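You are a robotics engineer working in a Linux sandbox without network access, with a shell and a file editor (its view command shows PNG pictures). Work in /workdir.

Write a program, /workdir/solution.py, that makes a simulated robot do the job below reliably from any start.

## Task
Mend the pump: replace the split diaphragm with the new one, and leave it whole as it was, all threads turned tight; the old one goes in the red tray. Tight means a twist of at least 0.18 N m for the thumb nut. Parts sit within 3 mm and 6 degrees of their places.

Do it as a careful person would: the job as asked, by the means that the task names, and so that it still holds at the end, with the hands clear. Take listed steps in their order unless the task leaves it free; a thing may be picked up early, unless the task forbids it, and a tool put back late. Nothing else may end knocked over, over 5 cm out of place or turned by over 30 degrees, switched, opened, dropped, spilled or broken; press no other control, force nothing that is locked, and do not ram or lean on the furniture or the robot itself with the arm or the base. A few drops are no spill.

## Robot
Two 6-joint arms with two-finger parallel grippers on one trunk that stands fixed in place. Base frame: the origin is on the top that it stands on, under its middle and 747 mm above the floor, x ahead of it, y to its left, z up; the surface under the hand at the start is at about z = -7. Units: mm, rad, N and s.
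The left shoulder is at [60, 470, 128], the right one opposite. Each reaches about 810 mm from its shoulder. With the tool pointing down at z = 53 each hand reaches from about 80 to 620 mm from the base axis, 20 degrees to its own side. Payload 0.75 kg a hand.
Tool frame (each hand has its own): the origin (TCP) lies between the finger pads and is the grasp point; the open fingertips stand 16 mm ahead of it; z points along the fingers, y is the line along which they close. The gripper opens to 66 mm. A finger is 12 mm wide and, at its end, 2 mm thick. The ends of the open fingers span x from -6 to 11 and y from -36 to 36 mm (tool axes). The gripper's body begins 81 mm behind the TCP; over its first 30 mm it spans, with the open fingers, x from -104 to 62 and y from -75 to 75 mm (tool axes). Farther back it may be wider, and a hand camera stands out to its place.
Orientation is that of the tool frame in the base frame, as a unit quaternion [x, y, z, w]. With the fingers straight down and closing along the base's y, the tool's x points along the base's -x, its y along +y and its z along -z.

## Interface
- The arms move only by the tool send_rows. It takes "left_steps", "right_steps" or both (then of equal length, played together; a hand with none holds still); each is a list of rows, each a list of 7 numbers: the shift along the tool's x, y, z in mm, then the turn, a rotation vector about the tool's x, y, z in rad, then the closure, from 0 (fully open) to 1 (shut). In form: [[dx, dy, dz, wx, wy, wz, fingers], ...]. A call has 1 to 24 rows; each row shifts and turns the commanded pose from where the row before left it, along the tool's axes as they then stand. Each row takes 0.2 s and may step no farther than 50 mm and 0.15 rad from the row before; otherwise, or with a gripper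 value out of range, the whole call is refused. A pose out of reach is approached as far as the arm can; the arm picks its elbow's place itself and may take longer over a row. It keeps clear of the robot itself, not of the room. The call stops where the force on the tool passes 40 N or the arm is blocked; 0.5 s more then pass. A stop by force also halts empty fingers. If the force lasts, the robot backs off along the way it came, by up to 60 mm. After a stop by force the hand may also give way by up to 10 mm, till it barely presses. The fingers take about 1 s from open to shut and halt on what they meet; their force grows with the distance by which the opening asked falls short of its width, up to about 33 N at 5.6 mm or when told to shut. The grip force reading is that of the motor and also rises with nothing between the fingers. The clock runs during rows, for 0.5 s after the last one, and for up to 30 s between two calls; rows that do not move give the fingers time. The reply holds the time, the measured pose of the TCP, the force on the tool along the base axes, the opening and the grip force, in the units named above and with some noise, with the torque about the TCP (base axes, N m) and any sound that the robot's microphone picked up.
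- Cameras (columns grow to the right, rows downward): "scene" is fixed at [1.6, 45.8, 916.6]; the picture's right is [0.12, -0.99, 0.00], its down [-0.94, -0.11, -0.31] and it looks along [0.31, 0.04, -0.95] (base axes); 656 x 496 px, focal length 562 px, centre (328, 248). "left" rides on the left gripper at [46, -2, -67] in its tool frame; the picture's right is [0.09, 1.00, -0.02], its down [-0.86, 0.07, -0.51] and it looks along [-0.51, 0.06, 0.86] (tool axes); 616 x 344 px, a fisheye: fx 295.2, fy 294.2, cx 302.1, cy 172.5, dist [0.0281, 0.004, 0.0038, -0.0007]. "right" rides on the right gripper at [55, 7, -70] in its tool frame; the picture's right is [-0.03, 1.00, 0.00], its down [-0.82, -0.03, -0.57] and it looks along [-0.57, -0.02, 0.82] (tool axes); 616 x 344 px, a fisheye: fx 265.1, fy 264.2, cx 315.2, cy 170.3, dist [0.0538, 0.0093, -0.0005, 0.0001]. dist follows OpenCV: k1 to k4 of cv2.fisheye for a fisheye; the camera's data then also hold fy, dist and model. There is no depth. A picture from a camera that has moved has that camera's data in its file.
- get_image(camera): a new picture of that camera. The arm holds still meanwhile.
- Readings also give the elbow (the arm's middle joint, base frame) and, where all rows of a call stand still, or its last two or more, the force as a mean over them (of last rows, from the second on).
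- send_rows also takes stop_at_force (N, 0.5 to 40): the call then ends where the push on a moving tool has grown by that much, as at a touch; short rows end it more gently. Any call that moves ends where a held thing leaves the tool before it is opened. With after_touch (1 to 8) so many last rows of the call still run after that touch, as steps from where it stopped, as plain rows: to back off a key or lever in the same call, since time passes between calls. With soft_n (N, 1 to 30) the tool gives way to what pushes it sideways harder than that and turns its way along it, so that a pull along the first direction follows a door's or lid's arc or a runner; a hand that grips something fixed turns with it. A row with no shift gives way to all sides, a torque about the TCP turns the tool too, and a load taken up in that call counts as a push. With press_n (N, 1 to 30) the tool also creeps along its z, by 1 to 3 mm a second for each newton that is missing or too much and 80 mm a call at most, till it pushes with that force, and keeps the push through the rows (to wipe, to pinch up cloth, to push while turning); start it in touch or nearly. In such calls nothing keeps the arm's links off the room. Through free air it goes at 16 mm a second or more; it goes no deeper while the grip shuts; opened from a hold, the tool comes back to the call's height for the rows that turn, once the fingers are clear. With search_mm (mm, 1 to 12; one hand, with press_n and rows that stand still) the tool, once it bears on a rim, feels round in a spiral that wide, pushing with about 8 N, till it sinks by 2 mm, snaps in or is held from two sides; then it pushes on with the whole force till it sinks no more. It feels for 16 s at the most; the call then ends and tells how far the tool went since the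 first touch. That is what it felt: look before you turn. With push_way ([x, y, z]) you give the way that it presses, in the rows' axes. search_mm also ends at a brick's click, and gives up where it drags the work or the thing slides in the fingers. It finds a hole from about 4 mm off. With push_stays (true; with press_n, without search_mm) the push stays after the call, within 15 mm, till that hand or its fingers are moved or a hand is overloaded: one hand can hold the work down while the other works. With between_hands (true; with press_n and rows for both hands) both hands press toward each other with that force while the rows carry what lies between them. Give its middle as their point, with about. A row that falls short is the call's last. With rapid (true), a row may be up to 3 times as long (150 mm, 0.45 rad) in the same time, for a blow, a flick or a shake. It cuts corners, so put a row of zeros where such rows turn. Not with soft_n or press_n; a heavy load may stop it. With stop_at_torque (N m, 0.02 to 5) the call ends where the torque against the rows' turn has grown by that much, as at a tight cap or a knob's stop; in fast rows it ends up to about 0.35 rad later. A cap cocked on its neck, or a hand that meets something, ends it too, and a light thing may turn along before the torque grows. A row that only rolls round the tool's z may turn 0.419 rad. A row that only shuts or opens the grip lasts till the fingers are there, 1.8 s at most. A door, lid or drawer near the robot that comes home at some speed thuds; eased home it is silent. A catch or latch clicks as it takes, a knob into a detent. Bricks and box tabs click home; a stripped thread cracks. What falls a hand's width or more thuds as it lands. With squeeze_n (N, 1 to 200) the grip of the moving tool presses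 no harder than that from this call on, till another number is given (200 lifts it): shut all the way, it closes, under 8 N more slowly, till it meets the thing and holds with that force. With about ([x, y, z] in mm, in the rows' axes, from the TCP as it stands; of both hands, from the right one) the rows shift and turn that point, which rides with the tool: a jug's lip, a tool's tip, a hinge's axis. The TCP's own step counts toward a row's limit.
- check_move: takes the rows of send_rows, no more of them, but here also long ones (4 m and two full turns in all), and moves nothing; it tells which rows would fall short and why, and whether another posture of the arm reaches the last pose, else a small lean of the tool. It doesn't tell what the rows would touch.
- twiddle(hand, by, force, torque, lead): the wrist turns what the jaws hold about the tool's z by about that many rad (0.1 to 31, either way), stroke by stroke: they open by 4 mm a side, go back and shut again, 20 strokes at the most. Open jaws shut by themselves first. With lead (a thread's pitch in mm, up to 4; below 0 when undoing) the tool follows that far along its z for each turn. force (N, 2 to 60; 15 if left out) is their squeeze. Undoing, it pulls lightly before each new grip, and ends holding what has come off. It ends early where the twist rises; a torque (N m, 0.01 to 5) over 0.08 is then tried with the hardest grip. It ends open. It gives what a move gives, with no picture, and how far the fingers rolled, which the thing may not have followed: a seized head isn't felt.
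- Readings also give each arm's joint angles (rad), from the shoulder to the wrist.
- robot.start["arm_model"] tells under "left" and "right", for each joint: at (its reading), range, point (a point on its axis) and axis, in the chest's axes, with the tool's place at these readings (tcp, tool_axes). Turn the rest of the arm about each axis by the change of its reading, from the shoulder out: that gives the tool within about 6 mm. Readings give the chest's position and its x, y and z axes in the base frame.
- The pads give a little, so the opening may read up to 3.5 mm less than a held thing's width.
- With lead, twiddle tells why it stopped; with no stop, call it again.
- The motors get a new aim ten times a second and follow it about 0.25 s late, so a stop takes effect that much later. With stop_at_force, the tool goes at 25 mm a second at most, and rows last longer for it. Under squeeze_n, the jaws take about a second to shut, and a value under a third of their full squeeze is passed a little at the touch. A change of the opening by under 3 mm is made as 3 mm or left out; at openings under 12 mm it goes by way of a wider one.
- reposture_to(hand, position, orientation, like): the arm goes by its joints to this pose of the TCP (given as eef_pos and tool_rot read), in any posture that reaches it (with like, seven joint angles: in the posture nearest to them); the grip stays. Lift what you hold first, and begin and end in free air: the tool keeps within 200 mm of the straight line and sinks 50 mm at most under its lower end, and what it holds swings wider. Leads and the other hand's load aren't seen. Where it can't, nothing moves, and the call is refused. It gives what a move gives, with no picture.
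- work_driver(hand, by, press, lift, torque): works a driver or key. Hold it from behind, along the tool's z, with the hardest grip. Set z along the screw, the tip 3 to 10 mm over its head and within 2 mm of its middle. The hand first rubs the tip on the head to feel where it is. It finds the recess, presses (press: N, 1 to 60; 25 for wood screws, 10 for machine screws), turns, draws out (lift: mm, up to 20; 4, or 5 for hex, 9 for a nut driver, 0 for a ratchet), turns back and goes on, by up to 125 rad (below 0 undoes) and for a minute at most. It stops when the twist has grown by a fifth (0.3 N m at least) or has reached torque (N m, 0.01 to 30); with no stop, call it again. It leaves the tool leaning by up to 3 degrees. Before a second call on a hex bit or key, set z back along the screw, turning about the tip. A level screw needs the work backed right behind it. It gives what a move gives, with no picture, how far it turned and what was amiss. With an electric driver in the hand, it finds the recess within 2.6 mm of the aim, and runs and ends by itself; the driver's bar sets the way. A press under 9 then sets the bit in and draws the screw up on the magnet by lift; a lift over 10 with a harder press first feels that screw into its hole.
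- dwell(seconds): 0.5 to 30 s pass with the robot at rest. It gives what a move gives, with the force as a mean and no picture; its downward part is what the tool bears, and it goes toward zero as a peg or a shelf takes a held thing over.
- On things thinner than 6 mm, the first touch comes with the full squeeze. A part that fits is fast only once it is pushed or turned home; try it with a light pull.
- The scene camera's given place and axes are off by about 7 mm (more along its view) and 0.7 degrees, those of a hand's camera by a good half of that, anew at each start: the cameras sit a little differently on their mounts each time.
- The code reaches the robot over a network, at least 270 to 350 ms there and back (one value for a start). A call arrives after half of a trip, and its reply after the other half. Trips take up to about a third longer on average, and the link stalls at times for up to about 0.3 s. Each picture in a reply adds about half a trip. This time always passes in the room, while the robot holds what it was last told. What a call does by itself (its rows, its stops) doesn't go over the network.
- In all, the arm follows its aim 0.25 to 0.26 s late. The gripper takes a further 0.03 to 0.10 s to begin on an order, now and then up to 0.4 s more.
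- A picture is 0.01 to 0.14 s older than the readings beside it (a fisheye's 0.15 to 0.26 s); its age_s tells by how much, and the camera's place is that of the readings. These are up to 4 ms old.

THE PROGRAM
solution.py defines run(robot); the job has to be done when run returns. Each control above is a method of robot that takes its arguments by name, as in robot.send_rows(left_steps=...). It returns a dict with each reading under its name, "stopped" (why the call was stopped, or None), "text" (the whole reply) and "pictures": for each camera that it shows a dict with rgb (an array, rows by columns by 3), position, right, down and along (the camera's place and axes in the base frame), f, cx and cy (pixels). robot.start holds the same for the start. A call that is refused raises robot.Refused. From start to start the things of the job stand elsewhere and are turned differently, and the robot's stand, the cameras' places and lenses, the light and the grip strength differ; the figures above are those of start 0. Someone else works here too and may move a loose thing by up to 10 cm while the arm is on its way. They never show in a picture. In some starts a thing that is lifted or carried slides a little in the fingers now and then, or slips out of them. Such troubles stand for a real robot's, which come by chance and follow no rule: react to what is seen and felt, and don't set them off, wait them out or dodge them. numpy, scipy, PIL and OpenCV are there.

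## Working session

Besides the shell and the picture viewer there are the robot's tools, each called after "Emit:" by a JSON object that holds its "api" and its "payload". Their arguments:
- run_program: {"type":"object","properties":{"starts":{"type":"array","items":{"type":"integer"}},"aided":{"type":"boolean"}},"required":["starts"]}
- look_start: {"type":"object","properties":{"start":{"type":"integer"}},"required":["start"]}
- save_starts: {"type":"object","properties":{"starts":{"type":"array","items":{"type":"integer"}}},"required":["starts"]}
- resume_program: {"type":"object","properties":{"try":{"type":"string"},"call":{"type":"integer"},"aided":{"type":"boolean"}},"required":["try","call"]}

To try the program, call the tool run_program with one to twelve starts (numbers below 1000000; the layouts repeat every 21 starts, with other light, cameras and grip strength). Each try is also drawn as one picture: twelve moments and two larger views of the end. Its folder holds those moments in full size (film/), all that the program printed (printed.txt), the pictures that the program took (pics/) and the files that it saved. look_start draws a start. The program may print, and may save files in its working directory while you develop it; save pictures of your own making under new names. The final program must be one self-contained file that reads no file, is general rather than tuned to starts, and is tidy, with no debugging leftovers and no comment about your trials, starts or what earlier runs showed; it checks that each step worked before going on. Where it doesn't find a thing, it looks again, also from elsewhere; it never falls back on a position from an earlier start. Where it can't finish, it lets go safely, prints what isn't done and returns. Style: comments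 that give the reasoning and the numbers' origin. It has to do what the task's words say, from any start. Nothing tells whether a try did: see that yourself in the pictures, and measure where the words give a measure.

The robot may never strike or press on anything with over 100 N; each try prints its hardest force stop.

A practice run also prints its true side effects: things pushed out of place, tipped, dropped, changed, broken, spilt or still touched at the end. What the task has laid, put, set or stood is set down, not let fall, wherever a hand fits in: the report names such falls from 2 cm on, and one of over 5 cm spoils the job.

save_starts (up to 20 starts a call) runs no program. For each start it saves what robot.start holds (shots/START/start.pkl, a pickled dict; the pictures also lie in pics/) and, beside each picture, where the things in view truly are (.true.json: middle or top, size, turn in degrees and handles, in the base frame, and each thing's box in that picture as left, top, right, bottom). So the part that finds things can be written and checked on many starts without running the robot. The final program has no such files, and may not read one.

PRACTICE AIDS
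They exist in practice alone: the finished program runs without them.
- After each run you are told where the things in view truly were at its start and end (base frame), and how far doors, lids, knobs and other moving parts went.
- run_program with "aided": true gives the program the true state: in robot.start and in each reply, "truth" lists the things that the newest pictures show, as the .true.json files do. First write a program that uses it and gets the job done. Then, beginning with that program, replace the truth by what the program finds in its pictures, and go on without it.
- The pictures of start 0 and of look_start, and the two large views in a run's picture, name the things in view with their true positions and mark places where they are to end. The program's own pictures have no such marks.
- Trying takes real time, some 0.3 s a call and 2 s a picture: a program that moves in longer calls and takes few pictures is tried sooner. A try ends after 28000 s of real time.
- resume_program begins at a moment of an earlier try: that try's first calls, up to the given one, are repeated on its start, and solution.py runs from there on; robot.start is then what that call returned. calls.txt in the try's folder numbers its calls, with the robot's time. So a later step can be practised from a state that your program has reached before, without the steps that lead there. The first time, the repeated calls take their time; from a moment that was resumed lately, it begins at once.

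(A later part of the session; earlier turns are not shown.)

```bash
cd /workdir; grep -v "miss\|gap\|leaflet" runs/013_start17/out.txt | cut -c1-170 | tail -105
```

```text
247    see pump 0.63 |u| 1.1 at [217.4  62.5  -3.9] yaw -73.1 tilt 0.0 in table [217.4  62.5   0. ] s 1.041 | err [ 0.6  0.4 -2. ] tilt 0 yaw -73.0
247    see lever 0.82 |u| 1.1 at [214.6  71.3  31.5] yaw -73.1 tilt 0.0 in pump [-9.4  0.  35.4] s 1.041 | err [ 1.2  0.6 -1.4] tilt 0 yaw -73.0
247    see keeper 0.98 |u| 0.5 at [203.8 107.2  39.8] yaw -73.2 tilt 0.0 in pump [-46.8  -0.   43.7] s 1.041 | err [ 0.8  0.2 -2.2] tilt 0 yaw -73.0
248 435.7s l send_rows {'left_steps': 2} [228.3  59.6 112.9] F [-1.6  1.8  0. ] M [0.13, 0.07, -0.01] w 30.0 0.1  
249 441.4s l send_rows {'left_steps': 24} [209.8 218.9 138.6] F [ 4.6 -9.   2.3] M [0.05, 0.08, -0.01] w 30.0 0.0  
250 445.0s l send_rows {'left_steps': 14} [199.9 298.9 150.1] F [ 3.3 -5.1 -0.4] M [-0.14, -0.04, -0.02] w 30.0 0.1  
251 448.3s r send_rows {'right_steps': 12} [ 199.8 -240.5  122.7] F [-0.3 -2.8  1.2] M [-0.2, 0.12, 0.03] w 65.9 0.0  
252 449.6s r send_rows {'right_steps': 2} [ 199.8 -240.5  122.7] F [-0.3 -2.5  2.1] M [-0.22, 0.1, 0.02] w 65.9 0.1  
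253    see fingers 0.98 |u| 1.0 
254 452.0s r send_rows {'right_steps': 2} [ 199.8 -240.1  121.4] F [-2.2 -4.9 -1.7] M [0.16, -0.09, 0.04] w 30.0 0.0  
255    see fingers 0.96 |u| 0.3 
256 454.6s r send_rows {'right_steps': 2} [ 199.3 -239.9  121.6] F [-1.3 -2.6 -1.1] M [0.18, -0.03, 0.01] w 65.9 0.1  
257 458.1s r send_rows {'right_steps': 13} [218.8   7.4 140.2] F [-3.4 -9.9 -3.3] M [0.19, -0.03, 0.01] w 65.9 0.0  
258    see pump 0.45 |u| 1.8 at [217.3  62.3  -3.9] yaw -73.2 tilt 0.0 in table [217.3  62.3   0. ] s 1.041 | err [ 0.5  0.3 -1.9] tilt 0 yaw -73.0
258    see keeper 0.96 |u| 1.4 at [203.8 107.2  38.8] yaw -73.2 tilt 0.0 in pump [-46.8   0.   43.7] s 1.040 | err [ 0.8  0.2 -3.2] tilt 0 yaw -73.0
258    see lever 0.86 |u| 1.4 at [214.6  71.3  29.7] yaw -73.2 tilt 0.0 in pump [-9.4  0.  35.4] s 1.040 | err [ 1.2  0.6 -3.2] tilt 0 yaw -73.0
258    see cover 0.83 |u| 3.4 at [345.5 118.9  -3.6] yaw -73.5 tilt 0.4 in table [345.5 118.9   0.6] s 1.040 | err [ 1.3 -1.1 -0.9] tilt 0 yaw -73.0
259 462.3s r send_rows {'right_steps': 12} [215.5  22.8 116. ] F [-1.3 -9.6 -2. ] M [0.08, 0.0, 0.02] w 65.9 0.0  
260    see pump 0.26 |u| 1.3 at [216.9  62.3  -4.2] yaw -73.3 tilt 0.0 in table [216.9  62.3   0. ] s 1.040 | err [ 0.1  0.2 -2.3] tilt 0 yaw -73.0
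260    see keeper 0.98 |u| 0.7 at [203.4 107.1  39.2] yaw -73.3 tilt 0.0 in pump [-46.8  -0.   43.7] s 1.040 | err [ 0.4  0.1 -2.8] tilt 0 yaw -73.0
260    see lever 0.87 |u| 2.1 at [214.3  71.2  31.2] yaw -73.3 tilt 0.0 in pump [-9.4  0.  35.3] s 1.039 | err [ 0.9  0.5 -1.7] tilt 0 yaw -73.0
260    see cover 0.66 |u| 1.4 at [345.5 118.9  -3.7] yaw -73.5 tilt 0.4 in table [345.5 118.9   0.5] s 1.039 | err [ 1.3 -1.1 -1. ] tilt 0 yaw -73.0
261 467.5s r send_rows {'right_steps': 18} [222.   23.4 107.1] F [-1.6 -3.7 -1.4] M [0.22, -0.08, -0.05] w 65.9 0.0  
262    see pump 0.58 |u| 1.4 at [217.   62.2  -4.6] yaw -73.3 tilt 0.0 in table [217.   62.2   0. ] s 1.039 | err [ 0.2  0.2 -2.7] tilt 0 yaw -73.0
262    see keeper 0.00 |u| 1.4 at [203.5 107.   39.1] yaw -73.3 tilt 0.0 in pump [-46.8   0.   43.6] s 1.039 | err [ 0.5  0.  -2.9] tilt 0 yaw -73.0
262    see lever 0.89 |u| 0.9 at [214.3  71.2  31.1] yaw -73.3 tilt 0.0 in pump [-9.4  0.  35.3] s 1.039 | err [ 0.9  0.5 -1.8] tilt 0 yaw -73.0
262    see cover 0.64 |u| 0.5 at [345.5 119.   -3.6] yaw -73.4 tilt 0.4 in table [345.5 119.    0.6] s 1.039 | err [ 1.3 -1.  -0.9] tilt 0 yaw -73.0
263 473.7s r send_rows {'right_steps': 24} [222.4  41.4 119.8] F [ -2.8 -11.7  -2.1] M [0.15, -0.02, -0.02] w 65.9 0.1  
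264 475.6s r send_rows {'right_steps': 5} [222.3  43.  123.1] F [-3.  -9.6 -3.3] M [0.23, -0.1, -0.01] w 65.9 0.0  
265    see pump 0.51 |u| 0.6 at [217.   62.2  -4.3] yaw -73.3 tilt 0.0 in table [217.   62.2   0. ] s 1.039 | err [ 0.2  0.2 -2.4] tilt 0 yaw -73.0
265    see keeper 0.92 |u| 0.6 at [203.6 107.   39.4] yaw -73.3 tilt 0.0 in pump [-46.8   0.   43.6] s 1.039 | err [ 0.6  0.  -2.6] tilt 0 yaw -73.0
265    see lever 0.74 |u| 1.0 at [214.3  71.2  31. ] yaw -73.3 tilt 0.0 in pump [-9.4  0.  35.3] s 1.039 | err [ 0.9  0.5 -1.9] tilt 0 yaw -73.0
265    see cover 0.89 |u| 1.3 at [345.4 119.   -3.4] yaw -73.4 tilt 0.4 in table [345.4 119.    0.5] s 1.039 | err [ 1.3 -1.  -0.8] tilt 0 yaw -73.0
266 480.4s r send_rows {'right_steps': 16} [184.1  44.6 105.7] F [ 0.6  6.  -2.2] M [0.05, -0.01, 0.01] w 65.9 0.1  
267    see pump 0.52 |u| 0.8 at [217.1  62.2  -4.2] yaw -73.3 tilt 0.0 in table [217.1  62.2   0. ] s 1.040 | err [ 0.3  0.2 -2.3] tilt 0 yaw -73.0
267    see keeper 0.83 |u| 0.2 at [203.6 107.   39.4] yaw -73.3 tilt 0.0 in pump [-46.8   0.   43.7] s 1.040 | err [ 0.6  0.  -2.6] tilt 0 yaw -73.0
267    see lever 0.70 |u| 0.6 at [214.4  71.2  31.1] yaw -73.3 tilt 0.0 in pump [-9.4  0.  35.3] s 1.040 | err [ 1.   0.5 -1.8] tilt 0 yaw -73.0
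267    see cover 0.00 |u| 0.6 at [345.4 119.   -3.8] yaw -73.4 tilt 0.4 in table [345.4 119.    0.5] s 1.040 | err [ 1.3 -1.  -1.1] tilt 0 yaw -73.0
268 483.1s r send_rows {'right_steps': 2} [183.6  44.2 105.2] F [-0.5  3.9 -1.6] M [-0.02, -0.07, 0.03] w 0.0 25.9  
269 488.8s r send_rows {'right_steps': 24} [218.   18.2 115.7] F [ 0.4  0.6 -5.3] M [0.11, -0.15, 0.05] w 0.0 26.0  
270 494.5s r send_rows {'right_steps': 24} [253.9  -9.6 122.5] F [ 7.2 12.3  0.3] M [-0.16, 0.04, 0.08] w 0.0 25.7  
271 499.1s r send_rows {'right_steps': 18} [280.6 -26.2 130.3] F [6.  8.6 0.5] M [-0.15, 0.01, 0.09] w 0.0 25.6  
272 501.9s l send_rows {'left_steps': 10} [205.2 116.9 127.2] F [-3.   6.  -1.5] M [0.11, -0.04, -0.04] w 30.0 0.0  
273    see pump 0.84 |u| 0.2 at [217.   62.2  -4.3] yaw -73.3 tilt 0.0 in table [217.   62.2   0. ] s 1.040 | err [ 0.2  0.2 -2.4] tilt 0 yaw -73.0
273    see keeper 0.90 |u| 0.5 at [203.6 107.   39.4] yaw -73.3 tilt 0.0 in pump [-46.8   0.   43.7] s 1.039 | err [ 0.6  0.  -2.6] tilt 0 yaw -73.0
274 504.3s l send_rows {'left_steps': 5} [202.7 112.3  76.7] F [-0.7  0.1  1.4] M [-0.05, -0.04, 0.04] w 30.0 0.0  
275 505.9s l send_rows {'left_steps': 3} [204.6 113.   75. ] F [ 0.6 -1.   1.1] M [-0.06, -0.06, -0.02] w 30.0 0.1  
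276 507.4s l send_rows {'left_steps': 3} [203.2 112.1  75.1] F [ 1.6 -2.4  2.3] M [0.0, -0.05, -0.07] w 30.0 0.2  
277    see pump 0.51 |u| 0.8 at [217.1  62.2  -4.3] yaw -73.3 tilt 0.0 in table [217.1  62.2   0. ] s 1.039 | err [ 0.3  0.2 -2.4] tilt 0 yaw -73.0
277    see keeper 0.84 |u| 0.4 at [203.7 107.   39.4] yaw -73.3 tilt 0.0 in pump [-46.8  -0.   43.7] s 1.039 | err [ 0.7  0.  -2.6] tilt 0 yaw -73.0
278 510.0s l send_rows {'left_steps': 6} [203.4 113.4  57.8] F [-0.6 -1.6  2.3] M [-0.01, 0.0, -0.01] w 30.0 0.1  
279    see pump 0.59 |u| 0.8 at [217.1  62.2  -4.3] yaw -73.3 tilt 0.0 in table [217.1  62.2   0. ] s 1.039 | err [ 0.3  0.2 -2.4] tilt 0 yaw -73.0
279    see keeper 0.82 |u| 0.5 at [203.7 107.   39.4] yaw -73.3 tilt 0.0 in pump [-46.8   0.   43.7] s 1.039 | err [ 0.7  0.  -2.6] tilt 0 yaw -73.0
280 512.0s l send_rows {'left_steps': 2} [203.4 113.4  57.8] F [-1.3  1.4  2.2] M [0.09, 0.0, -0.04] w 15.6 33.0  
281 515.2s r send_rows {'right_steps': 12} [233.5  40.   93.1] F [-4.1 -7.5 -2. ] M [0.2, -0.07, -0.12] w 0.0 25.9  
282    see pump 0.80 |u| 0.6 at [217.1  62.5  -4.3] yaw -73.3 tilt 0.0 in table [217.1  62.5   0. ] s 1.039 | err [ 0.4  0.4 -2.4] tilt 0 yaw -73.0
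282    see keeper 1.00 |u| 0.7 at [203.7 107.2  39.4] yaw -73.3 tilt 0.0 in pump [-46.8   0.   43.7] s 1.039 | err [ 0.7  0.2 -2.6] tilt 0 yaw -73.0
283    see pump 0.34 |u| 0.6 at [217.2  62.4  -4.3] yaw -73.3 tilt 0.0 in table [217.2  62.4   0. ] s 1.039 | err [ 0.4  0.4 -2.4] tilt 0 yaw -73.0
283    see lever 1.00 |u| 1.0 at [214.4  71.2  31.1] yaw -73.3 tilt 0.0 in pump [-9.4  0.  35.3] s 1.039 | err [ 1.1 -0.5 -1.8] tilt 0 yaw -73.0
284 519.3s r send_rows {'right_steps': 10} [224.5  45.9  58.1] F [-2.3 -5.1 -0.9] M [0.01, 0.08, 0.01] w 0.0 25.4  
285 520.8s r send_rows {'right_steps': 3} [225.7  48.2  60.7] F [-3.3 -6.9 -0.7] M [0.22, -0.1, -0.11] w 0.0 25.7  
286 522.3s r send_rows {'right_steps': 3} [224.5  47.7  59.7] F [-1.3 -3.5  0.9] M [-0.03, -0.09, 0.02] w 0.0 26.5  
287 523.8s r send_rows {'right_steps': 3} [226.1  48.   58.8] F [-3.7 -6.4  0.8] M [-0.03, 0.04, 0.02] w 0.0 25.4  
288 525.3s r send_rows {'right_steps': 3} [225.2  48.5  58.8] F [ 5.8  9.5 -1.4] M [-0.15, 0.14, 0.1] w 0.0 26.3  
289 526.8s r send_rows {'right_steps': 3} [224.5  46.2  55.9] F [-1.8 -4.2  0.4] M [0.15, 0.0, -0.09] w 0.0 25.5  
290 528.2s r send_rows {'right_steps': 3} [224.6  47.5  58.2] F [ 0.1  0.9 -3.9] M [0.16, -0.05, -0.11] w 0.0 26.1  
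291    see pump 0.61 |u| 0.9 at [217.1  62.3  -4.5] yaw -73.3 tilt 0.0 in table [217.1  62.3   0. ] s 1.039 | err [ 0.3  0.3 -2.6] tilt 0 yaw -73.0
291    see lever 0.95 |u| 0.9 at [214.4  71.3  30.9] yaw -73.3 tilt 0.0 in pump [-9.4  0.  35.3] s 1.039 | err [ 1.  -0.4 -1.9] tilt 0 yaw -73.0
293 530.9s r send_rows {'right_steps': 4} [224.4  47.9  54.6] F [-3.3 -6.1  3.5] M [-0.03, 0.01, 0.09] w 0.0 25.8  
294 532.8s r send_rows {'right_steps': 5} [224.2  47.9  54.2] F [ 0.2  0.7 13.7] M [0.26, -0.13, -0.11] w 0.0 25.3  
295 534.7s r send_rows {'right_steps': 5} [224.   47.6  54.1] F [ 8.7 14.5 27.4] M [-0.03, 0.21, 0.1] w 0.0 25.8  
296    T air pump [215.0, 68.0, 35.0] [179.0, 60.0, 74.0] yaw -73.0 tilt 0 [-2.0, 72.0]
296    T magnet arm [213.0, 73.0, 40.0] [90.0, 17.0, 15.0] yaw -74.0 tilt 1 [32.0, 48.0]
296    T arm keeper [203.0, 107.0, 49.0] [17.0, 17.0, 15.0] yaw -73.0 tilt 0 [42.0, 57.0]
297 537.6s r send_rows {'right_steps': 5} [221.3  47.2  55.8] F [ 0.6 -0.8  0. ] M [-0.09, 0.18, 0.09] w 0.0 0.0 stopped in row 5 (right hand): the force on the tool pass
298 539.0s l send_rows {'left_steps': 3} [202.2 116.6  57.8] F [-0.5  1.  -7.8] M [-0.23, -0.11, 0.04] w 15.6 32.8  ['stops so far: 1, the hardest at 40 N']
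299    T air pump [213.0, 72.0, 35.0] [179.0, 60.0, 74.0] yaw -73.0 tilt 0 [-2.0, 72.0]
299    T arm keeper [201.0, 111.0, 49.0] [17.0, 17.0, 15.0] yaw -74.0 tilt 0 [42.0, 57.0]
300 541.0s l send_rows {'left_steps': 3} [202. 117.  58.] F [-0.3  1.1 -9.9] M [-0.21, -0.16, 0.05] w 15.6 32.8  ['stops so far: 1, the hardest at 40 N']
301    T air pump [213.0, 72.0, 35.0] [179.0, 60.0, 74.0] yaw -73.0 tilt 0 [-2.0, 73.0]
301    T arm keeper [201.0, 111.0, 50.0] [17.0, 17.0, 15.0] yaw -74.0 tilt 1 [42.0, 57.0]
302 543.0s l send_rows {'left_steps': 3} [202.  116.8  59.2] F [ 0.4 -0.5 -8.9] M [-0.13, -0.15, 0.02] w 15.6 33.0  ['stops so far: 1, the hardest at 40 N']
303    T air pump [213.0, 72.0, 36.0] [179.0, 60.0, 74.0] yaw -73.0 tilt 1 [-3.0, 74.0]
303    T arm keeper [201.0, 111.0, 51.0] [17.0, 17.0, 15.0] yaw -74.0 tilt 1 [43.0, 58.0]
304 545.1s l send_rows {'left_steps': 3} [201.7 117.4  59.8] F [  0.1  -2.2 -10.4] M [-0.1, -0.06, 0.04] w 15.6 33.0  ['stops so far: 1, the hardest at 40 N']
305    T air pump [212.0, 73.0, 36.0] [179.0, 60.0, 74.0] yaw -73.0 tilt 1 [-3.0, 75.0]
305    T arm keeper [201.0, 112.0, 51.0] [17.0, 17.0, 15.0] yaw -74.0 tilt 1 [43.0, 59.0]
306 547.1s l send_rows {'left_steps': 3} [201.6 117.5  60.3] F [  0.7  -3.  -14. ] M [-0.12, -0.14, 0.05] w 15.6 33.1  ['stops so far: 1, the hardest at 40 N']
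307    T air pump [212.0, 73.0, 37.0] [179.0, 60.0, 74.0] yaw -73.0 tilt 1 [-3.0, 76.0]
307    T arm keeper [201.0, 112.0, 52.0] [17.0, 17.0, 15.0] yaw -74.0 tilt 1 [44.0, 59.0]
308 549.2s l send_rows {'left_steps': 3} [201.1 117.7  60.6] F [  0.5  -3.2 -14.3] M [-0.15, -0.15, 0.0] w 15.6 33.0  ['stops so far: 1, the hardest at 40 N']
309    T air pump [212.0, 74.0, 37.0] [179.0, 60.0, 74.0] yaw -73.0 tilt 1 [-3.0, 76.0]
309    T arm keeper [200.0, 112.0, 52.0] [17.0, 17.0, 15.0] yaw -74.0 tilt 1 [44.0, 60.0]
310 551.3s l send_rows {'left_steps': 3} [201.4 118.2  61.5] F [  1.2  -2.3 -14.4] M [-0.06, -0.09, 0.05] w 15.6 32.8  ['stops so far: 1, the hardest at 40 N']
311    T air pump [212.0, 74.0, 37.0] [179.0, 60.0, 74.0] yaw -73.0 tilt 2 [-3.0, 77.0]
311    T arm keeper [200.0, 113.0, 53.0] [17.0, 17.0, 15.0] yaw -75.0 tilt 2 [45.0, 61.0]
312 553.2s l send_rows {'left_steps': 3} [201.1 118.5  62.5] F [  2.7  -4.7 -15.6] M [-0.09, -0.13, 0.06] w 15.6 32.7  ['stops so far: 1, the hardest at 40 N']
313    T air pump [212.0, 74.0, 38.0] [179.0, 60.0, 74.0] yaw -74.0 tilt 2 [-3.0, 79.0]
313    T arm keeper [200.0, 113.0, 54.0] [17.0, 17.0, 15.0] yaw -75.0 tilt 2 [46.0, 62.0]
314 555.2s l send_rows {'left_steps': 3} [200.9 118.6  64.6] F [  0.8  -4.9 -16.7] M [-0.06, -0.08, 0.05] w 15.6 33.3  ['stops so far: 1, the hardest at 40 N']
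315    T air pump [211.0, 75.0, 39.0] [179.0, 60.0, 74.0] yaw -74.0 tilt 3 [-3.0, 82.0]
315    T arm keeper [200.0, 113.0, 56.0] [17.0, 17.0, 15.0] yaw -75.0 tilt 3 [48.0, 64.0]
316 557.5s r send_rows {'right_steps': 5} [220.8  49.3  58.8] F [0.4 2.9 2.7] M [-0.03, 0.25, 0.11] w 0.0 0.0  ['stops so far: 1, the hardest at 40 N']
```

```bash
cd /workdir && ls && wc -l src/* dev/*.py && cat src/00_head.py src/10_geom.py src/20_shape.py
```

```text
dev
pics
runs
shots
solution.py
src
start0
view
    4 src/00_head.py
  104 src/10_geom.py
  221 src/20_shape.py
   35 src/30_parts.py
  196 src/40_world.py
  258 src/50_arm.py
   27 dev/an1.py
   16 dev/an2.py
   16 dev/an3.py
   50 dev/an4.py
   19 dev/an5.py
   19 dev/an6.py
   12 dev/an7.py
   30 dev/an8.py
   27 dev/an9.py
    8 dev/build.py
   22 dev/cam0.py
   38 dev/e1.py
   26 dev/e2.py
   62 dev/hooks.py
   76 dev/kin0.py
   93 dev/lib.py
   22 dev/lib2.py
   17 dev/mont.py
   23 dev/plot.py
 1421 total
import cv2
import numpy as np
from scipy.spatial.transform import Rotation

# ---------------------------------------------------------------- poses and cameras

def rot(v):
    return cv2.Rodrigues(np.asarray(v, float))[0]


def rotvec(R):
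    return Rotation.from_matrix(R).as_rotvec()


def frame(R, p):
    T = np.eye(4)
    T[:3, :3], T[:3, 3] = R, p
    return T


def at(x=0.0, y=0.0, z=0.0, yaw=0.0):
    return frame(rot([0, 0, yaw]), [x, y, z])


def inv(T):
    return frame(T[:3, :3].T, -T[:3, :3].T @ T[:3, 3])


def carry(T, points):
    return np.asarray(points, float) @ T[:3, :3].T + T[:3, 3]


def from_six(v):
    return frame(rot(v[3:6]), v[:3])


def to_six(T):
    return np.r_[T[:3, 3], rotvec(T[:3, :3])]


def heading(T):
    return np.arctan2(T[1, 0], T[0, 0])


def wrap(angle, period=2 * np.pi):
    return (angle + period / 2) % period - period / 2


def unit(v):
    return v / (np.linalg.norm(v, axis=-1, keepdims=True) + 1e-12)


def sample(image, uv):
    """Bilinear lookup at an (n, m, 2) array of pixel places."""
    return cv2.remap(image, np.asarray(uv, np.float32), None, cv2.INTER_LINEAR,
                     borderMode=cv2.BORDER_REPLICATE)


class Picture:
    """One picture with its lens and the camera pose that the robot reports."""

    def __init__(self, data):
        self.rgb = np.asarray(data["rgb"], np.float32)
        axes = np.array([data["right"], data["down"], data["along"]], float).T
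        self.read = frame(Rotation.from_matrix(axes).as_matrix(), data["position"])
        self.focal = np.array([data["f"], data.get("fy", data["f"])])
        self.centre = np.array([data["cx"], data["cy"]]) - 0.5   # pixel middles are at .5
        self.dist = np.array(data["dist"]) if data.get("model") == "fisheye" else None
        self.size = np.array(self.rgb.shape[1::-1])
        self._slopes = {}

    def _stretch(self, angle):
        a, k = angle * angle, self.dist
        return 1 + a * (k[0] + a * (k[1] + a * (k[2] + a * k[3])))

    def project(self, X):
        if self.dist is None:
            return X[..., :2] / np.maximum(X[..., 2:], 1.0) * self.focal + self.centre
        r = np.hypot(X[..., 0], X[..., 1]) + 1e-9
        angle = np.minimum(np.arctan2(r, X[..., 2]), 1.6)
        return X[..., :2] * (angle * self._stretch(angle) / r)[..., None] * self.focal + self.centre

    def rays(self, uv):
        m = (np.asarray(uv, float) - self.centre) / self.focal
        r = np.linalg.norm(m, axis=-1, keepdims=True) + 1e-9
        angle = np.arctan(r)
        if self.dist is not None:
            for _ in range(10):
                angle = r / self._stretch(angle)
        return np.concatenate([m / r * np.sin(angle), np.cos(angle)], -1)

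    def inside(self, uv, margin=4):
        ok = np.all((uv > margin) & (uv < self.size - 1 - margin), axis=-1)
        if self.dist is not None:                                # a fisheye's corners are black
            ok &= np.linalg.norm(uv - self.centre, axis=-1) < 300
        return ok

    def slopes(self, blur):
        """Colour gradients along the columns and rows, and the local mean colour."""
        if blur not in self._slopes:
            soft = cv2.GaussianBlur(self.rgb, (0, 0), blur)
            gain = 2.5 * np.hypot(blur, 1.0) / 8    # makes a step's peak slope equal its height
            self._slopes[blur] = (cv2.Sobel(soft, -1, 1, 0, scale=gain),
                                  cv2.Sobel(soft, -1, 0, 1, scale=gain),
                                  cv2.GaussianBlur(soft, (0, 0), blur + 1.0) + DARK)
        return self._slopes[blur]


# ---------------------------------------------------------------- shapes and their edges

DARK = 18.0       # added to grey levels before ratios are taken, so that grain in black stays small
# Rough colours as the cameras show them; only the direction of a contrast is used.
PAINT = {"table": (165, 160, 148), "cover": (62, 60, 58), "vent": (105, 103, 100),
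         "wood": (150, 105, 62), "brass": (170, 128, 42), "hole": (35, 32, 28),
         "cream": (150, 143, 125), "white": (195, 192, 178), "worn": (105, 100, 95), "blue": (48, 85, 125), "red": (150, 45, 42),
         "rubber": (32, 31, 31), "steel": (135, 135, 135), "copper": (150, 80, 42),
         "iron": (72, 70, 70), "finger": (42, 41, 40)}
COLOURS = np.array(list(PAINT.values()), float)
# Brightness and two colour differences; the latter count more as shadows leave them alone.
OPPONENT = np.array([[1 / 3, 1 / 3, 1 / 3], [1.2, -1.2, 0], [0.6, 0.6, -1.2]], np.float32)


def box(x0, x1, y0, y1, z0, z1, paint, edges=True):
    return [0, (x0 + x1) / 2, (y0 + y1) / 2, (x1 - x0) / 2, (y1 - y0) / 2, z0, z1,
            list(PAINT).index(paint), edges]


def disc(x, y, radius, z0, z1, paint, edges=True):
    return [1, x, y, radius, radius, z0, z1, list(PAINT).index(paint), edges]


class Shape:
    """A rigid part made of upright boxes and cylinders."""

    def __init__(self, solids, step=2.0):
        self.solids, self.step = np.array(solids, float), step

    def outline(self, eye):
        """Points on all edges and contours as seen from eye: places, tangents, edge numbers."""
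        runs = []

        def line(a, b):
            a, b = np.array(a), np.array(b)
            length = np.linalg.norm(b - a)
            if length > 2:
                n = int(np.clip(length / self.step, 2, 24))
                t = (np.arange(n)[:, None] + 0.7) / (n + 0.4)
                runs.append((a + t * (b - a), np.tile((b - a) / length, (n, 1))))

        for is_round, x, y, hx, hy, z0, z1, _, edges in self.solids:
            if not edges:
                continue
            levels = (z1, z0) if z1 - z0 > 0.5 else (z1,)
            if is_round:
                a = np.linspace(0, 2 * np.pi, 4 * int(np.clip(2 * hx / self.step, 3, 12)), False)
                ring = np.c_[np.cos(a), np.sin(a), 0 * a]
                for z in levels:
                    for arc in np.split(ring, 4):
                        runs.append(([x, y, z] + hx * arc, arc[:, [1, 0, 2]] * [-1, 1, 0]))
                way = np.arctan2(eye[1] - y, eye[0] - x)
                half = np.arccos(min(1.0, hx / np.hypot(eye[0] - x, eye[1] - y)))
                corners = [(x + hx * np.cos(b), y + hx * np.sin(b))
                           for b in (way - half, way + half) if half > 0.3]
            else:
                corners = [(x - hx, y - hy), (x + hx, y - hy), (x + hx, y + hy), (x - hx, y + hy)]
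                for z in levels:
                    for i in range(4):
                        line((*corners[i - 1], z), (*corners[i], z))
            for corner in corners:
                line((*corner, z0), (*corner, z1))
        number = np.concatenate([np.full(len(p), i) for i, (p, _) in enumerate(runs)])
        return np.vstack([p for p, _ in runs]), np.vstack([t for _, t in runs]), number

    def distance(self, points):
        """How far each point is from the shape; below zero inside it."""
        is_round, x, y, hx, hy, z0, z1, _, _ = self.solids.T
        dx, dy = abs(points[:, :1] - x), abs(points[:, 1:2] - y)
        out = np.stack([np.where(is_round, np.hypot(dx, dy), dx) - hx, np.where(is_round, -np.inf, dy - hy),
                        np.maximum(z0 - points[:, 2:], points[:, 2:] - z1)])
        return (np.linalg.norm(np.maximum(out, 0), axis=0) + np.minimum(out.max(0), 0)).min(1)

    def cast(self, eye, rays, shrink=0.0):
        """First hit of each ray: how far (in ray lengths), its paint, and the face (0 is level)."""
        is_round, x, y, hx, hy, z0, z1, paint, _ = self.solids.T
        hx, hy = hx - shrink, hy - shrink
        dx, dy, dz = (np.where(abs(rays) < 1e-9, 1e-9, rays).T)[:, :, None]
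        ox, oy = eye[0] - x, eye[1] - y

        def slab(low, high, d):
            return np.minimum(low / d, high / d), np.maximum(low / d, high / d)

        x_in, x_out = slab(-hx - ox, hx - ox, dx)
        y_in, y_out = slab(-hy - oy, hy - oy, dy)
        z_in, z_out = slab(z0 + shrink - eye[2], z1 - shrink - eye[2], dz)
        a, b = dx * dx + dy * dy, dx * ox + dy * oy
        square = b * b - a * (ox * ox + oy * oy - hx * hx)
        root = np.sqrt(np.maximum(square, 0))
        side_in = np.where(is_round, np.where(square > 0, (-b - root) / a, np.inf),
                           np.maximum(x_in, y_in))
        side_out = np.where(is_round, (-b + root) / a, np.minimum(x_out, y_out))
        t = np.maximum(side_in, z_in)
        t[(t > np.minimum(side_out, z_out)) | (t < 0)] = np.inf
        face = np.where(z_in >= side_in, 0, np.where(is_round, 3 + np.arange(len(x)), 1 + (x_in > y_in)))
        first = (np.arange(len(rays)), t.argmin(1))
        return t[first], paint[first[1]].astype(int), face[first]


def trace(scene, rays, shrink=0.0):
    """Casts camera rays at (shape, pose in the camera's frame, size) triples."""
    far, paint, face = np.full(len(rays), np.inf), np.zeros(len(rays), int), np.zeros(len(rays), int)
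    for shape, T, size in scene:
        t, p, f = shape.cast(inv(T)[:3, 3] / size, rays @ T[:3, :3] / size, shrink)
        nearer = t < far
        far[nearer], paint[nearer], face[nearer] = t[nearer], p[nearer], f[nearer]
    return far, paint, face


def visible_edges(picture, scene, index, hidden):
    """The edge points of one thing of the scene that should show, with their expected contrast."""
    shape, T, size = scene[index]
    points, tangents, number = shape.outline(inv(T)[:3, 3] / size)
    X = carry(T, points * size)
    uv = picture.project(X)
    keep = picture.inside(uv) & ~hidden(uv, X)
    keep[keep] = trace(scene, X[keep], 0.02)[0] > 0.9995
    points, number, X, uv = points[keep], number[keep], X[keep], uv[keep]
    along = picture.project(X + 0.1 * tangents[keep] @ T[:3, :3].T) - uv
    normal = unit(along[:, ::-1] * [1, -1])
    (far_a, paint_a, face_a), (far_b, paint_b, face_b) = (
        trace(scene, picture.rays(uv + side * normal)) for side in (-1.3, 1.3))

    def shade(paint, face):                       # the light comes from above
        return np.log(COLOURS[paint] * np.where(face, 0.75, 1.0)[:, None] + DARK) @ OPPONENT.T

    contrast = shade(paint_b, face_b) - shade(paint_a, face_a)
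    known = np.linalg.norm(contrast, axis=1) > 0.36
    # An edge that runs toward the camera is too short to measure.
    keep = (((paint_a != paint_b) | (face_a != face_b))
            & (np.linalg.norm(along, axis=1) * np.linalg.norm(X, axis=1) > 0.025 * picture.focal[0]))
    edges = {"point": points, "uv": uv, "normal": normal, "contrast": unit(contrast), "known": known,
             "number": number + 1000 * index, "thing": np.full(len(uv), index)}
    return {key: value[keep] for key, value in edges.items()}


def edge_strength(picture, edges, uv, blur):
    """How much the places uv (edge points by tries) look like their edges, and the raw slope."""
    du, dv, mean = picture.slopes(blur)
    normal = edges["normal"].astype(np.float32)
    slope = sample(du, uv) * normal[:, None, :1] + sample(dv, uv) * normal[:, None, 1:]
    step = (slope / sample(mean, uv)) @ OPPONENT.T
    whole = np.sqrt(np.einsum("ijk,ijk->ij", step, step)) + 1e-6
    agree = np.maximum(np.einsum("ijk,ik->ij", step, edges["contrast"].astype(np.float32)), 0)
    return np.where(edges["known"][:, None], agree * agree / whole, 0.6 * whole), slope


def find_edges(picture, edges, uv, reach, blur):
    """The likeliest edge within reach pixels across each point: offset, weight, and way to bright."""
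    offsets = np.arange(-reach - 1, reach + 2, dtype=np.float32)
    strength, slope = edge_strength(
        picture, edges, uv[:, None] + offsets[None, :, None] * edges["normal"][:, None], blur)
    steep = np.linalg.norm(slope, axis=2)
    peak = (steep[:, 1:-1] >= steep[:, :-2]) & (steep[:, 1:-1] > steep[:, 2:])
    sure = peak * strength[:, 1:-1] ** 2 / (strength[:, 1:-1] ** 2 + 0.13 ** 2)
    rows = np.arange(len(uv))
    best = (sure * np.exp(-(offsets[1:-1] / reach) ** 2)).argmax(1)
    before, top, after = steep[rows, best], steep[rows, best + 1], steep[rows, best + 2]
    fraction = np.clip(0.5 * (after - before) / np.maximum(2 * top - before - after, 1e-6), -0.5, 0.5)
    weight = sure[rows, best] * (sure[rows, best] > 0.15) * picture.inside(uv)
    return offsets[best + 1] + fraction, weight, np.tanh(slope[rows, best + 1].mean(1) / 60)


def align(picture, edges, flow, start=None):
    """Fits edge points to a picture.

    flow (points by 2 by unknowns) tells how the points move in the picture per standard deviation
    of each unknown. Returns the unknowns, their information matrix, and each point's misfit and
    support (0 to 1).
    """
    count, unknowns = len(flow), flow.shape[2]
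    across = np.einsum("ij,ijk->ik", edges["normal"], flow)
    spread = np.sqrt((flow ** 2).sum((1, 2)).mean() / 2)          # pixels of doubt
    # Errors along one edge go together, so a long edge counts like a few points only.
    _, which, members = np.unique(edges["number"], return_inverse=True, return_counts=True)
    trust = np.where(edges["known"], 1.0, 0.4) / (0.5 ** 2 + members[which] * 0.3 ** 2)

    def refine(u, reaches):
        for reach in reaches:
            offset, weight, bright = find_edges(picture, edges, edges["uv"] + flow @ u, reach,
                                                0.8 if reach < 6 else 1.6)
            # One more unknown: bright areas bleed over dark ones by a fraction of a pixel.
            A, target = np.c_[across, 0.3 * bright], across @ u + offset
            misfit = offset
            for _ in range(3):
                support = weight / (1 + (misfit / (0.45 * reach)) ** 2) ** 2
                w = support * trust * min(1.0, (3 / reach) ** 2)
                information = A.T @ (A * w[:, None]) + np.eye(unknowns + 1)
                solution = np.linalg.solve(information, A.T @ (w * target))
                misfit = target - A @ solution
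            u = solution[:-1]
        merit = 2 * (support * trust).sum() - 0.5 * u @ u
        return merit, u, np.linalg.inv(information)[:-1, :-1], misfit, support

    if start is not None:
        return refine(start, (3, 2, 2))[1:]
    guesses = [np.zeros(unknowns)]
    if spread > 1.5:
        # Too unsure to go to the nearest edge: try poses drawn from the doubt, coarse to fine.
        rng = np.random.default_rng(0)
        some = rng.choice(count, min(count, 220), False, trust / trust.sum())
        few = {key: value[some] for key, value in edges.items()}
        tries, width = 1.2 * rng.standard_normal((2500, unknowns)), 0.4
        for blur in (3.2, 1.6, 1.6) if spread > 7 else (1.6, 1.6):
            uv = few["uv"][:, None] + (flow[some] @ tries.T).transpose(0, 2, 1)
            strength = edge_strength(picture, few, uv, blur)[0]
            score = (strength / (strength + 0.3)).mean(0) - 0.0005 * (tries ** 2).sum(1)
            kept = []
            for i in np.argsort(-score)[:200]:
                if all(np.abs(uv[:, i] - uv[:, k]).mean() > 0.7 * blur for k in kept):
                    kept.append(i)
                if len(kept) == 12:
                    break
            best = tries[kept]
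            jitter = width * rng.standard_normal((len(best), 90, unknowns)) * rng.random((1, 90, 1))
            tries, width = np.vstack([best, (best[:, None] + jitter).reshape(-1, unknowns)]), width * 0.6
        guesses += list(best[:5])
    fits = [refine(u, (5, 3, 2) if spread > 1.0 else (3, 2)) for u in guesses]
    return refine(max(fits, key=lambda fit: fit[0])[1], (3, 2, 2))[1:]
```

```bash
cd /workdir && cat src/30_parts.py src/40_world.py
```

```text
# ---------------------------------------------------------------- the parts, in mm at size 1

STUD_X = 68.0
DECK = 12.0
COVER_HIGH = 49.0
NUT_HIGH, NUT_RADIUS = 13.0, 12.4

COVER = Shape([box(-80, 80, -28.6, 28.6, 0, COVER_HIGH, "cover"),
               box(-75.5, 75.5, -29, 29, 5.5, 42.5, "wood")]
              + [box(x - 1.25, x + 1.25, -18, 18, 49, 49.4, "vent") for x in range(-36, 37, 8)], 3.0)
NUT = Shape([disc(0, 0, NUT_RADIUS, 0, NUT_HIGH, "brass"), disc(0, 0, 3.3, 12.9, 13.05, "hole")])
CHASSIS = Shape([box(-79, 79, -29, 29, 4, DECK, "cream"), box(-24.7, 6.7, -15.7, 15.7, DECK, 22, "blue"),
                 disc(-45, 0, 6.6, DECK, 34, "cream"), box(40.1, 57.8, -19.9, 19.9, DECK, 46, "iron"),
                 box(37.3, 60.5, -9.5, 9.5, DECK, 48.8, "copper")]
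                + [disc(x, 0, 4.6, DECK, 56.2, "cream") for x in (-STUD_X, STUD_X)]
                + [disc(x, 0, 2.6, 56.2, 71, "steel") for x in (-STUD_X, STUD_X)], 2.5)
KEEPER = Shape([disc(0, 0, 8, 0, 13.5, "red")])
LEVER = Shape([box(-44.5, 29, -7.9, 7.9, 0, 8, "white"), box(29, 41.9, -7.9, 7.9, 0, 13.7, "cover"),
               disc(0, 0, 3.9, 7.9, 8.05, "hole"), disc(-36, 0, 3.9, 7.9, 8.05, "hole")])
OLD, NEW = (Shape([disc(0, 0, 14.4, 0, 10, paint), disc(0, 0, 2.7, 10, 22, paint)]) for paint in ("worn", "rubber"))

# One finger's outline in the tool frame, y counted outward from the gripping face.
FINGER = np.array([(-19.1, 4.83, -31.8), (-1.6, 0, 16.1), (8.3, 0, 16.1), (8.3, 1.8, 16.1),
                   (15.85, 18.4, -21.8)])
FINGER_ROOT = np.array([(23, 23, -30), (23, 90, -30), (-24, 90, -66), (-26, 6, -60)])
TIP = 16.0
# The hand as balls (x, y, z, radius) in the tool frame, for keeping clear of things.
FINGER_BALLS = np.array([(0.5, 2, 12.5, 3.5), (6, 2, 12.5, 3.5), (-1.5, 4, 4, 4.5), (6.5, 4, 4, 4.5),
                         (-4, 7, -7, 6), (7.5, 7, -7, 6), (-8, 11, -21, 9), (8, 11, -21, 9),
                         (-15, 15, -43, 14), (15, 15, -43, 14)])
BODY_BALLS = np.array([(x, y, -77, 19) for x in (-6, 14) for y in (-62, -38, -13, 13, 38, 62)]
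                      + [(-6, 0, -110, 36), (-52, 0, -122, 22), (-73, 0, -115, 30), (-96, 0, -108, 28),
                         (0, 0, -155, 32), (0, 0, -200, 36)])


# ---------------------------------------------------------------- what the robot knows

class Failed(Exception):
    """A step can't be done."""


class Thing:
    def __init__(self, shape, scaled):
        self.shape, self.scaled = shape, scaled
        self.parent, self.anchor = "table", np.eye(4)


class World:
    """A Kalman filter over the arms' calibration, the parts' size and every thing's pose.

    A thing's pose is parent * anchor * small unknown step; the parent is the table, the pump or
    a hand. Pictures update it through the edges of the shapes.
    """

    def __init__(self):
        self.x, self.doubt, self.where = np.zeros(0), np.zeros((0, 0)), {}
        self.things, self.arms = {}, {}
        self.reset("table", [6.0], -5.0)                 # the top's height, known to about 1 cm
        self.reset("size", [0.05], 1.0)                  # all pump parts share one size
        self.reset("scene", [6, 6, 10, 0.01, 0.01, 0.01])   # that camera's stated error

    def reset(self, name, sigma, value=0.0):
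        if name not in self.where:
            n = len(sigma)
            self.where[name] = slice(len(self.x), len(self.x) + n)
            self.x, self.doubt = np.pad(self.x, (0, n)), np.pad(self.doubt, (0, n))
        s = self.where[name]
        self.doubt[s], self.doubt[:, s] = 0, 0
        self.x[s], self.doubt[s, s] = value, np.diag(np.square(sigma))

    def __getitem__(self, name):
        return self.x[self.where[name]]

    @property
    def size(self):
        return self["size"][0]

    @property
    def table(self):
        return self["table"][0]

    def loosen(self, name, shift=0.0, lift=0.0, tilt=0.0, turn=0.0):
        """Admits that a thing may have moved, along and about its own axes."""
        s = self.where[name]
        sigma = np.r_[np.broadcast_to(shift, 2), lift, np.broadcast_to(tilt, 2), turn]
        self.doubt[s, s] += np.diag(sigma ** 2)

    def add(self, name, shape, parent, anchor, scaled=True, **doubt):
        self.things[name] = Thing(shape, scaled)
        self.put(name, parent, anchor, **doubt)

    def put(self, name, parent, anchor, **doubt):
        self.things[name].parent, self.things[name].anchor = parent, anchor
        self.reset(name, np.zeros(6))
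        self.loosen(name, **doubt)

    def hand_to(self, name, parent, **doubt):
        """Leaves a thing where it is, but lets it ride with another parent from now on."""
        anchor = inv(self.pose(parent)) @ self.pose(name)
        if parent == "pump":
            anchor[:3, 3] /= self.size
        self.put(name, parent, anchor, **doubt)

    def pose(self, name):
        if name == "table":
            return frame(np.eye(3), [0, 0, self.table])
        if name in self.arms:
            return self.arms[name].pose
        thing = self.things[name]
        anchor = thing.anchor
        if thing.parent == "pump":
            anchor = frame(anchor[:3, :3], anchor[:3, 3] * self.size)
        return self.pose(thing.parent) @ anchor @ from_six(self[name])

    def camera(self, picture):
        if picture.name == "scene":
            return picture.read @ from_six(self["scene"])
        arm = self.arms[picture.name]
        return arm.pose @ arm.mount

    def in_view(self, picture, name):
        thing = self.things[name]
        return thing.shape, inv(self.camera(picture)) @ self.pose(name), self.size if thing.scaled else 1.0

    def _fit(self, picture, get_edges, get_transform, need, rounds):
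        """One filter update from edges; kept only if the share `need` of them was found."""
        prior, active = self.x, np.flatnonzero(self.doubt.diagonal() > 0)
        root = np.zeros((len(prior), len(active)))
        root[active] = np.linalg.cholesky(self.doubt[np.ix_(active, active)] + 1e-14 * np.eye(len(active)))
        white, share = None, 0.0
        for _ in range(rounds):
            edges, around, T = get_edges(), self.x, get_transform()
            if edges["known"].sum() < 10:
                share = 0.0
                break
            X, points = carry(T, edges["point"]), np.c_[edges["point"], np.ones(len(edges["uv"]))]
            lens = np.stack([picture.project(X + step) - edges["uv"] for step in 0.01 * np.eye(3)], -1) * 100
            change = np.zeros((3, 4, len(prior)))
            for i in active:
                self.x = around + 1e-5 * (np.arange(len(prior)) == i)
                change[..., i] = (get_transform() - T)[:3] * 1e5
            flow = lens @ np.einsum("ijk,nj->nik", change @ root, points)
            _, strength, modes = np.linalg.svd(flow.reshape(-1, len(active)), full_matrices=False)
            modes = modes[:7][strength[:7] > 1e-3].T     # a pose and a size: seven ways to move
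            flow = flow @ modes
            start = None if white is None else modes.T @ white
            if start is not None:
                edges["uv"] = edges["uv"] - flow @ start
            u, left, _, support = align(picture, edges, flow, start)
            white = modes @ u
            self.x = prior + root @ white
            share = float(np.mean(support[edges["known"]] > 0.3))
            picture.fits.pop() if start is not None else 0  #DEV
            picture.fits.append(dict(edges, uv=edges["uv"] + flow @ u, sup=support, u=u))  #DEV
            if np.abs(flow @ (u if start is None else u - start)).max() < 2.5:
                break
        if share < need or white is None:
            self.x = prior
        else:
            gain = root @ modes
            self.doubt = self.doubt - gain @ (np.eye(len(u)) - left) @ gain.T
        return share

    def see(self, picture, name, need=0.5):
        """Updates what is known from one thing's edges; returns the share of them found."""
        names = list(self.things)

        def edges():
            scene = [self.in_view(picture, other) for other in names]
            return visible_edges(picture, scene, names.index(name), self.finger_mask(picture))

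        def transform():
            _, T, size = self.in_view(picture, name)
            return T * [size, size, size, 1]

        share = self._fit(picture, edges, transform, need, 3)
        log("see", picture, name, share)  #DEV
        return share

    def see_fingers(self, picture):
        """Finds the camera's true place on the hand from the outline of the fingers."""
        arm = self.arms[picture.name]
        ends = np.array([(FINGER[k:k + 2] + [0, arm.width / 2, 0]) * [1, side, 1]
                         for side in (-1, 1) for k in (0, 1, 3)])
        ends[:3] = ends[:3, ::-1].copy()                 # so that all normals point outward
        t = np.linspace(0.1, 0.9, 16)[None, :, None]
        points = (ends[:, :1] + t * (ends[:, 1:] - ends[:, :1])).reshape(-1, 3)
        tangents = np.repeat(unit(ends[:, 1] - ends[:, 0]), 16, 0)

        def edges():
            uv, ahead = (picture.project(carry(inv(arm.mount), p)) for p in (points, points + tangents))
            return {"point": points, "uv": uv, "normal": unit((ahead - uv)[:, ::-1] * [1, -1]),
                    "contrast": np.tile([1.0, 0, 0], (len(uv), 1)), "known": np.ones(len(uv), bool),
                    "number": np.arange(len(uv)) // 16}

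        share = self._fit(picture, edges, lambda: inv(arm.mount), 0.85, 3)
        log("see", picture, "fingers", share)  #DEV
        return share >= 0.85

    def finger_mask(self, picture):
        mask = np.zeros(picture.size[::-1], np.uint8)
        if picture.name in self.arms:
            arm = self.arms[picture.name]
            corners = np.vstack([FINGER, FINGER_ROOT]) + [0, arm.width / 2, 0]
            rim = np.vstack([np.linspace(corners[i - 1], c, 8) for i, c in enumerate(corners)])
            for side in (-1, 1):
                uv = picture.project(carry(inv(arm.mount), rim * [1, side, 1]))
                cv2.fillPoly(mask, [np.round(uv).astype(np.int32)], 1)
            mask = cv2.dilate(mask, np.ones((7, 7), np.uint8))
        picture.mask = mask  #DEV
        balls = np.vstack([arm.balls(arm.q) for side, arm in self.arms.items() if side != picture.name])
        centres = carry(inv(self.camera(picture)), balls[:, :3])

        def hidden(uv, X):
            part = np.clip(X @ centres.T / (X * X).sum(1)[:, None], 0, 1)
            behind_arm = np.linalg.norm(part[..., None] * X[:, None] - centres, axis=2) < balls[:, 3]
            return (sample(mask, uv[None])[0] > 0) | behind_arm.any(1)

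        return hidden

    def room(self, balls, ignore=()):
        """The least gap between the balls and the things."""
        gaps = [np.inf]
        for name, thing in self.things.items():
            if name not in ignore and thing.parent not in self.arms:
                size = self.size if thing.scaled else 1.0
                local = carry(inv(self.pose(name)), balls[:, :3]) / size
                gaps.append((thing.shape.distance(local) * size - balls[:, 3]).min())
        return min(gaps)
```

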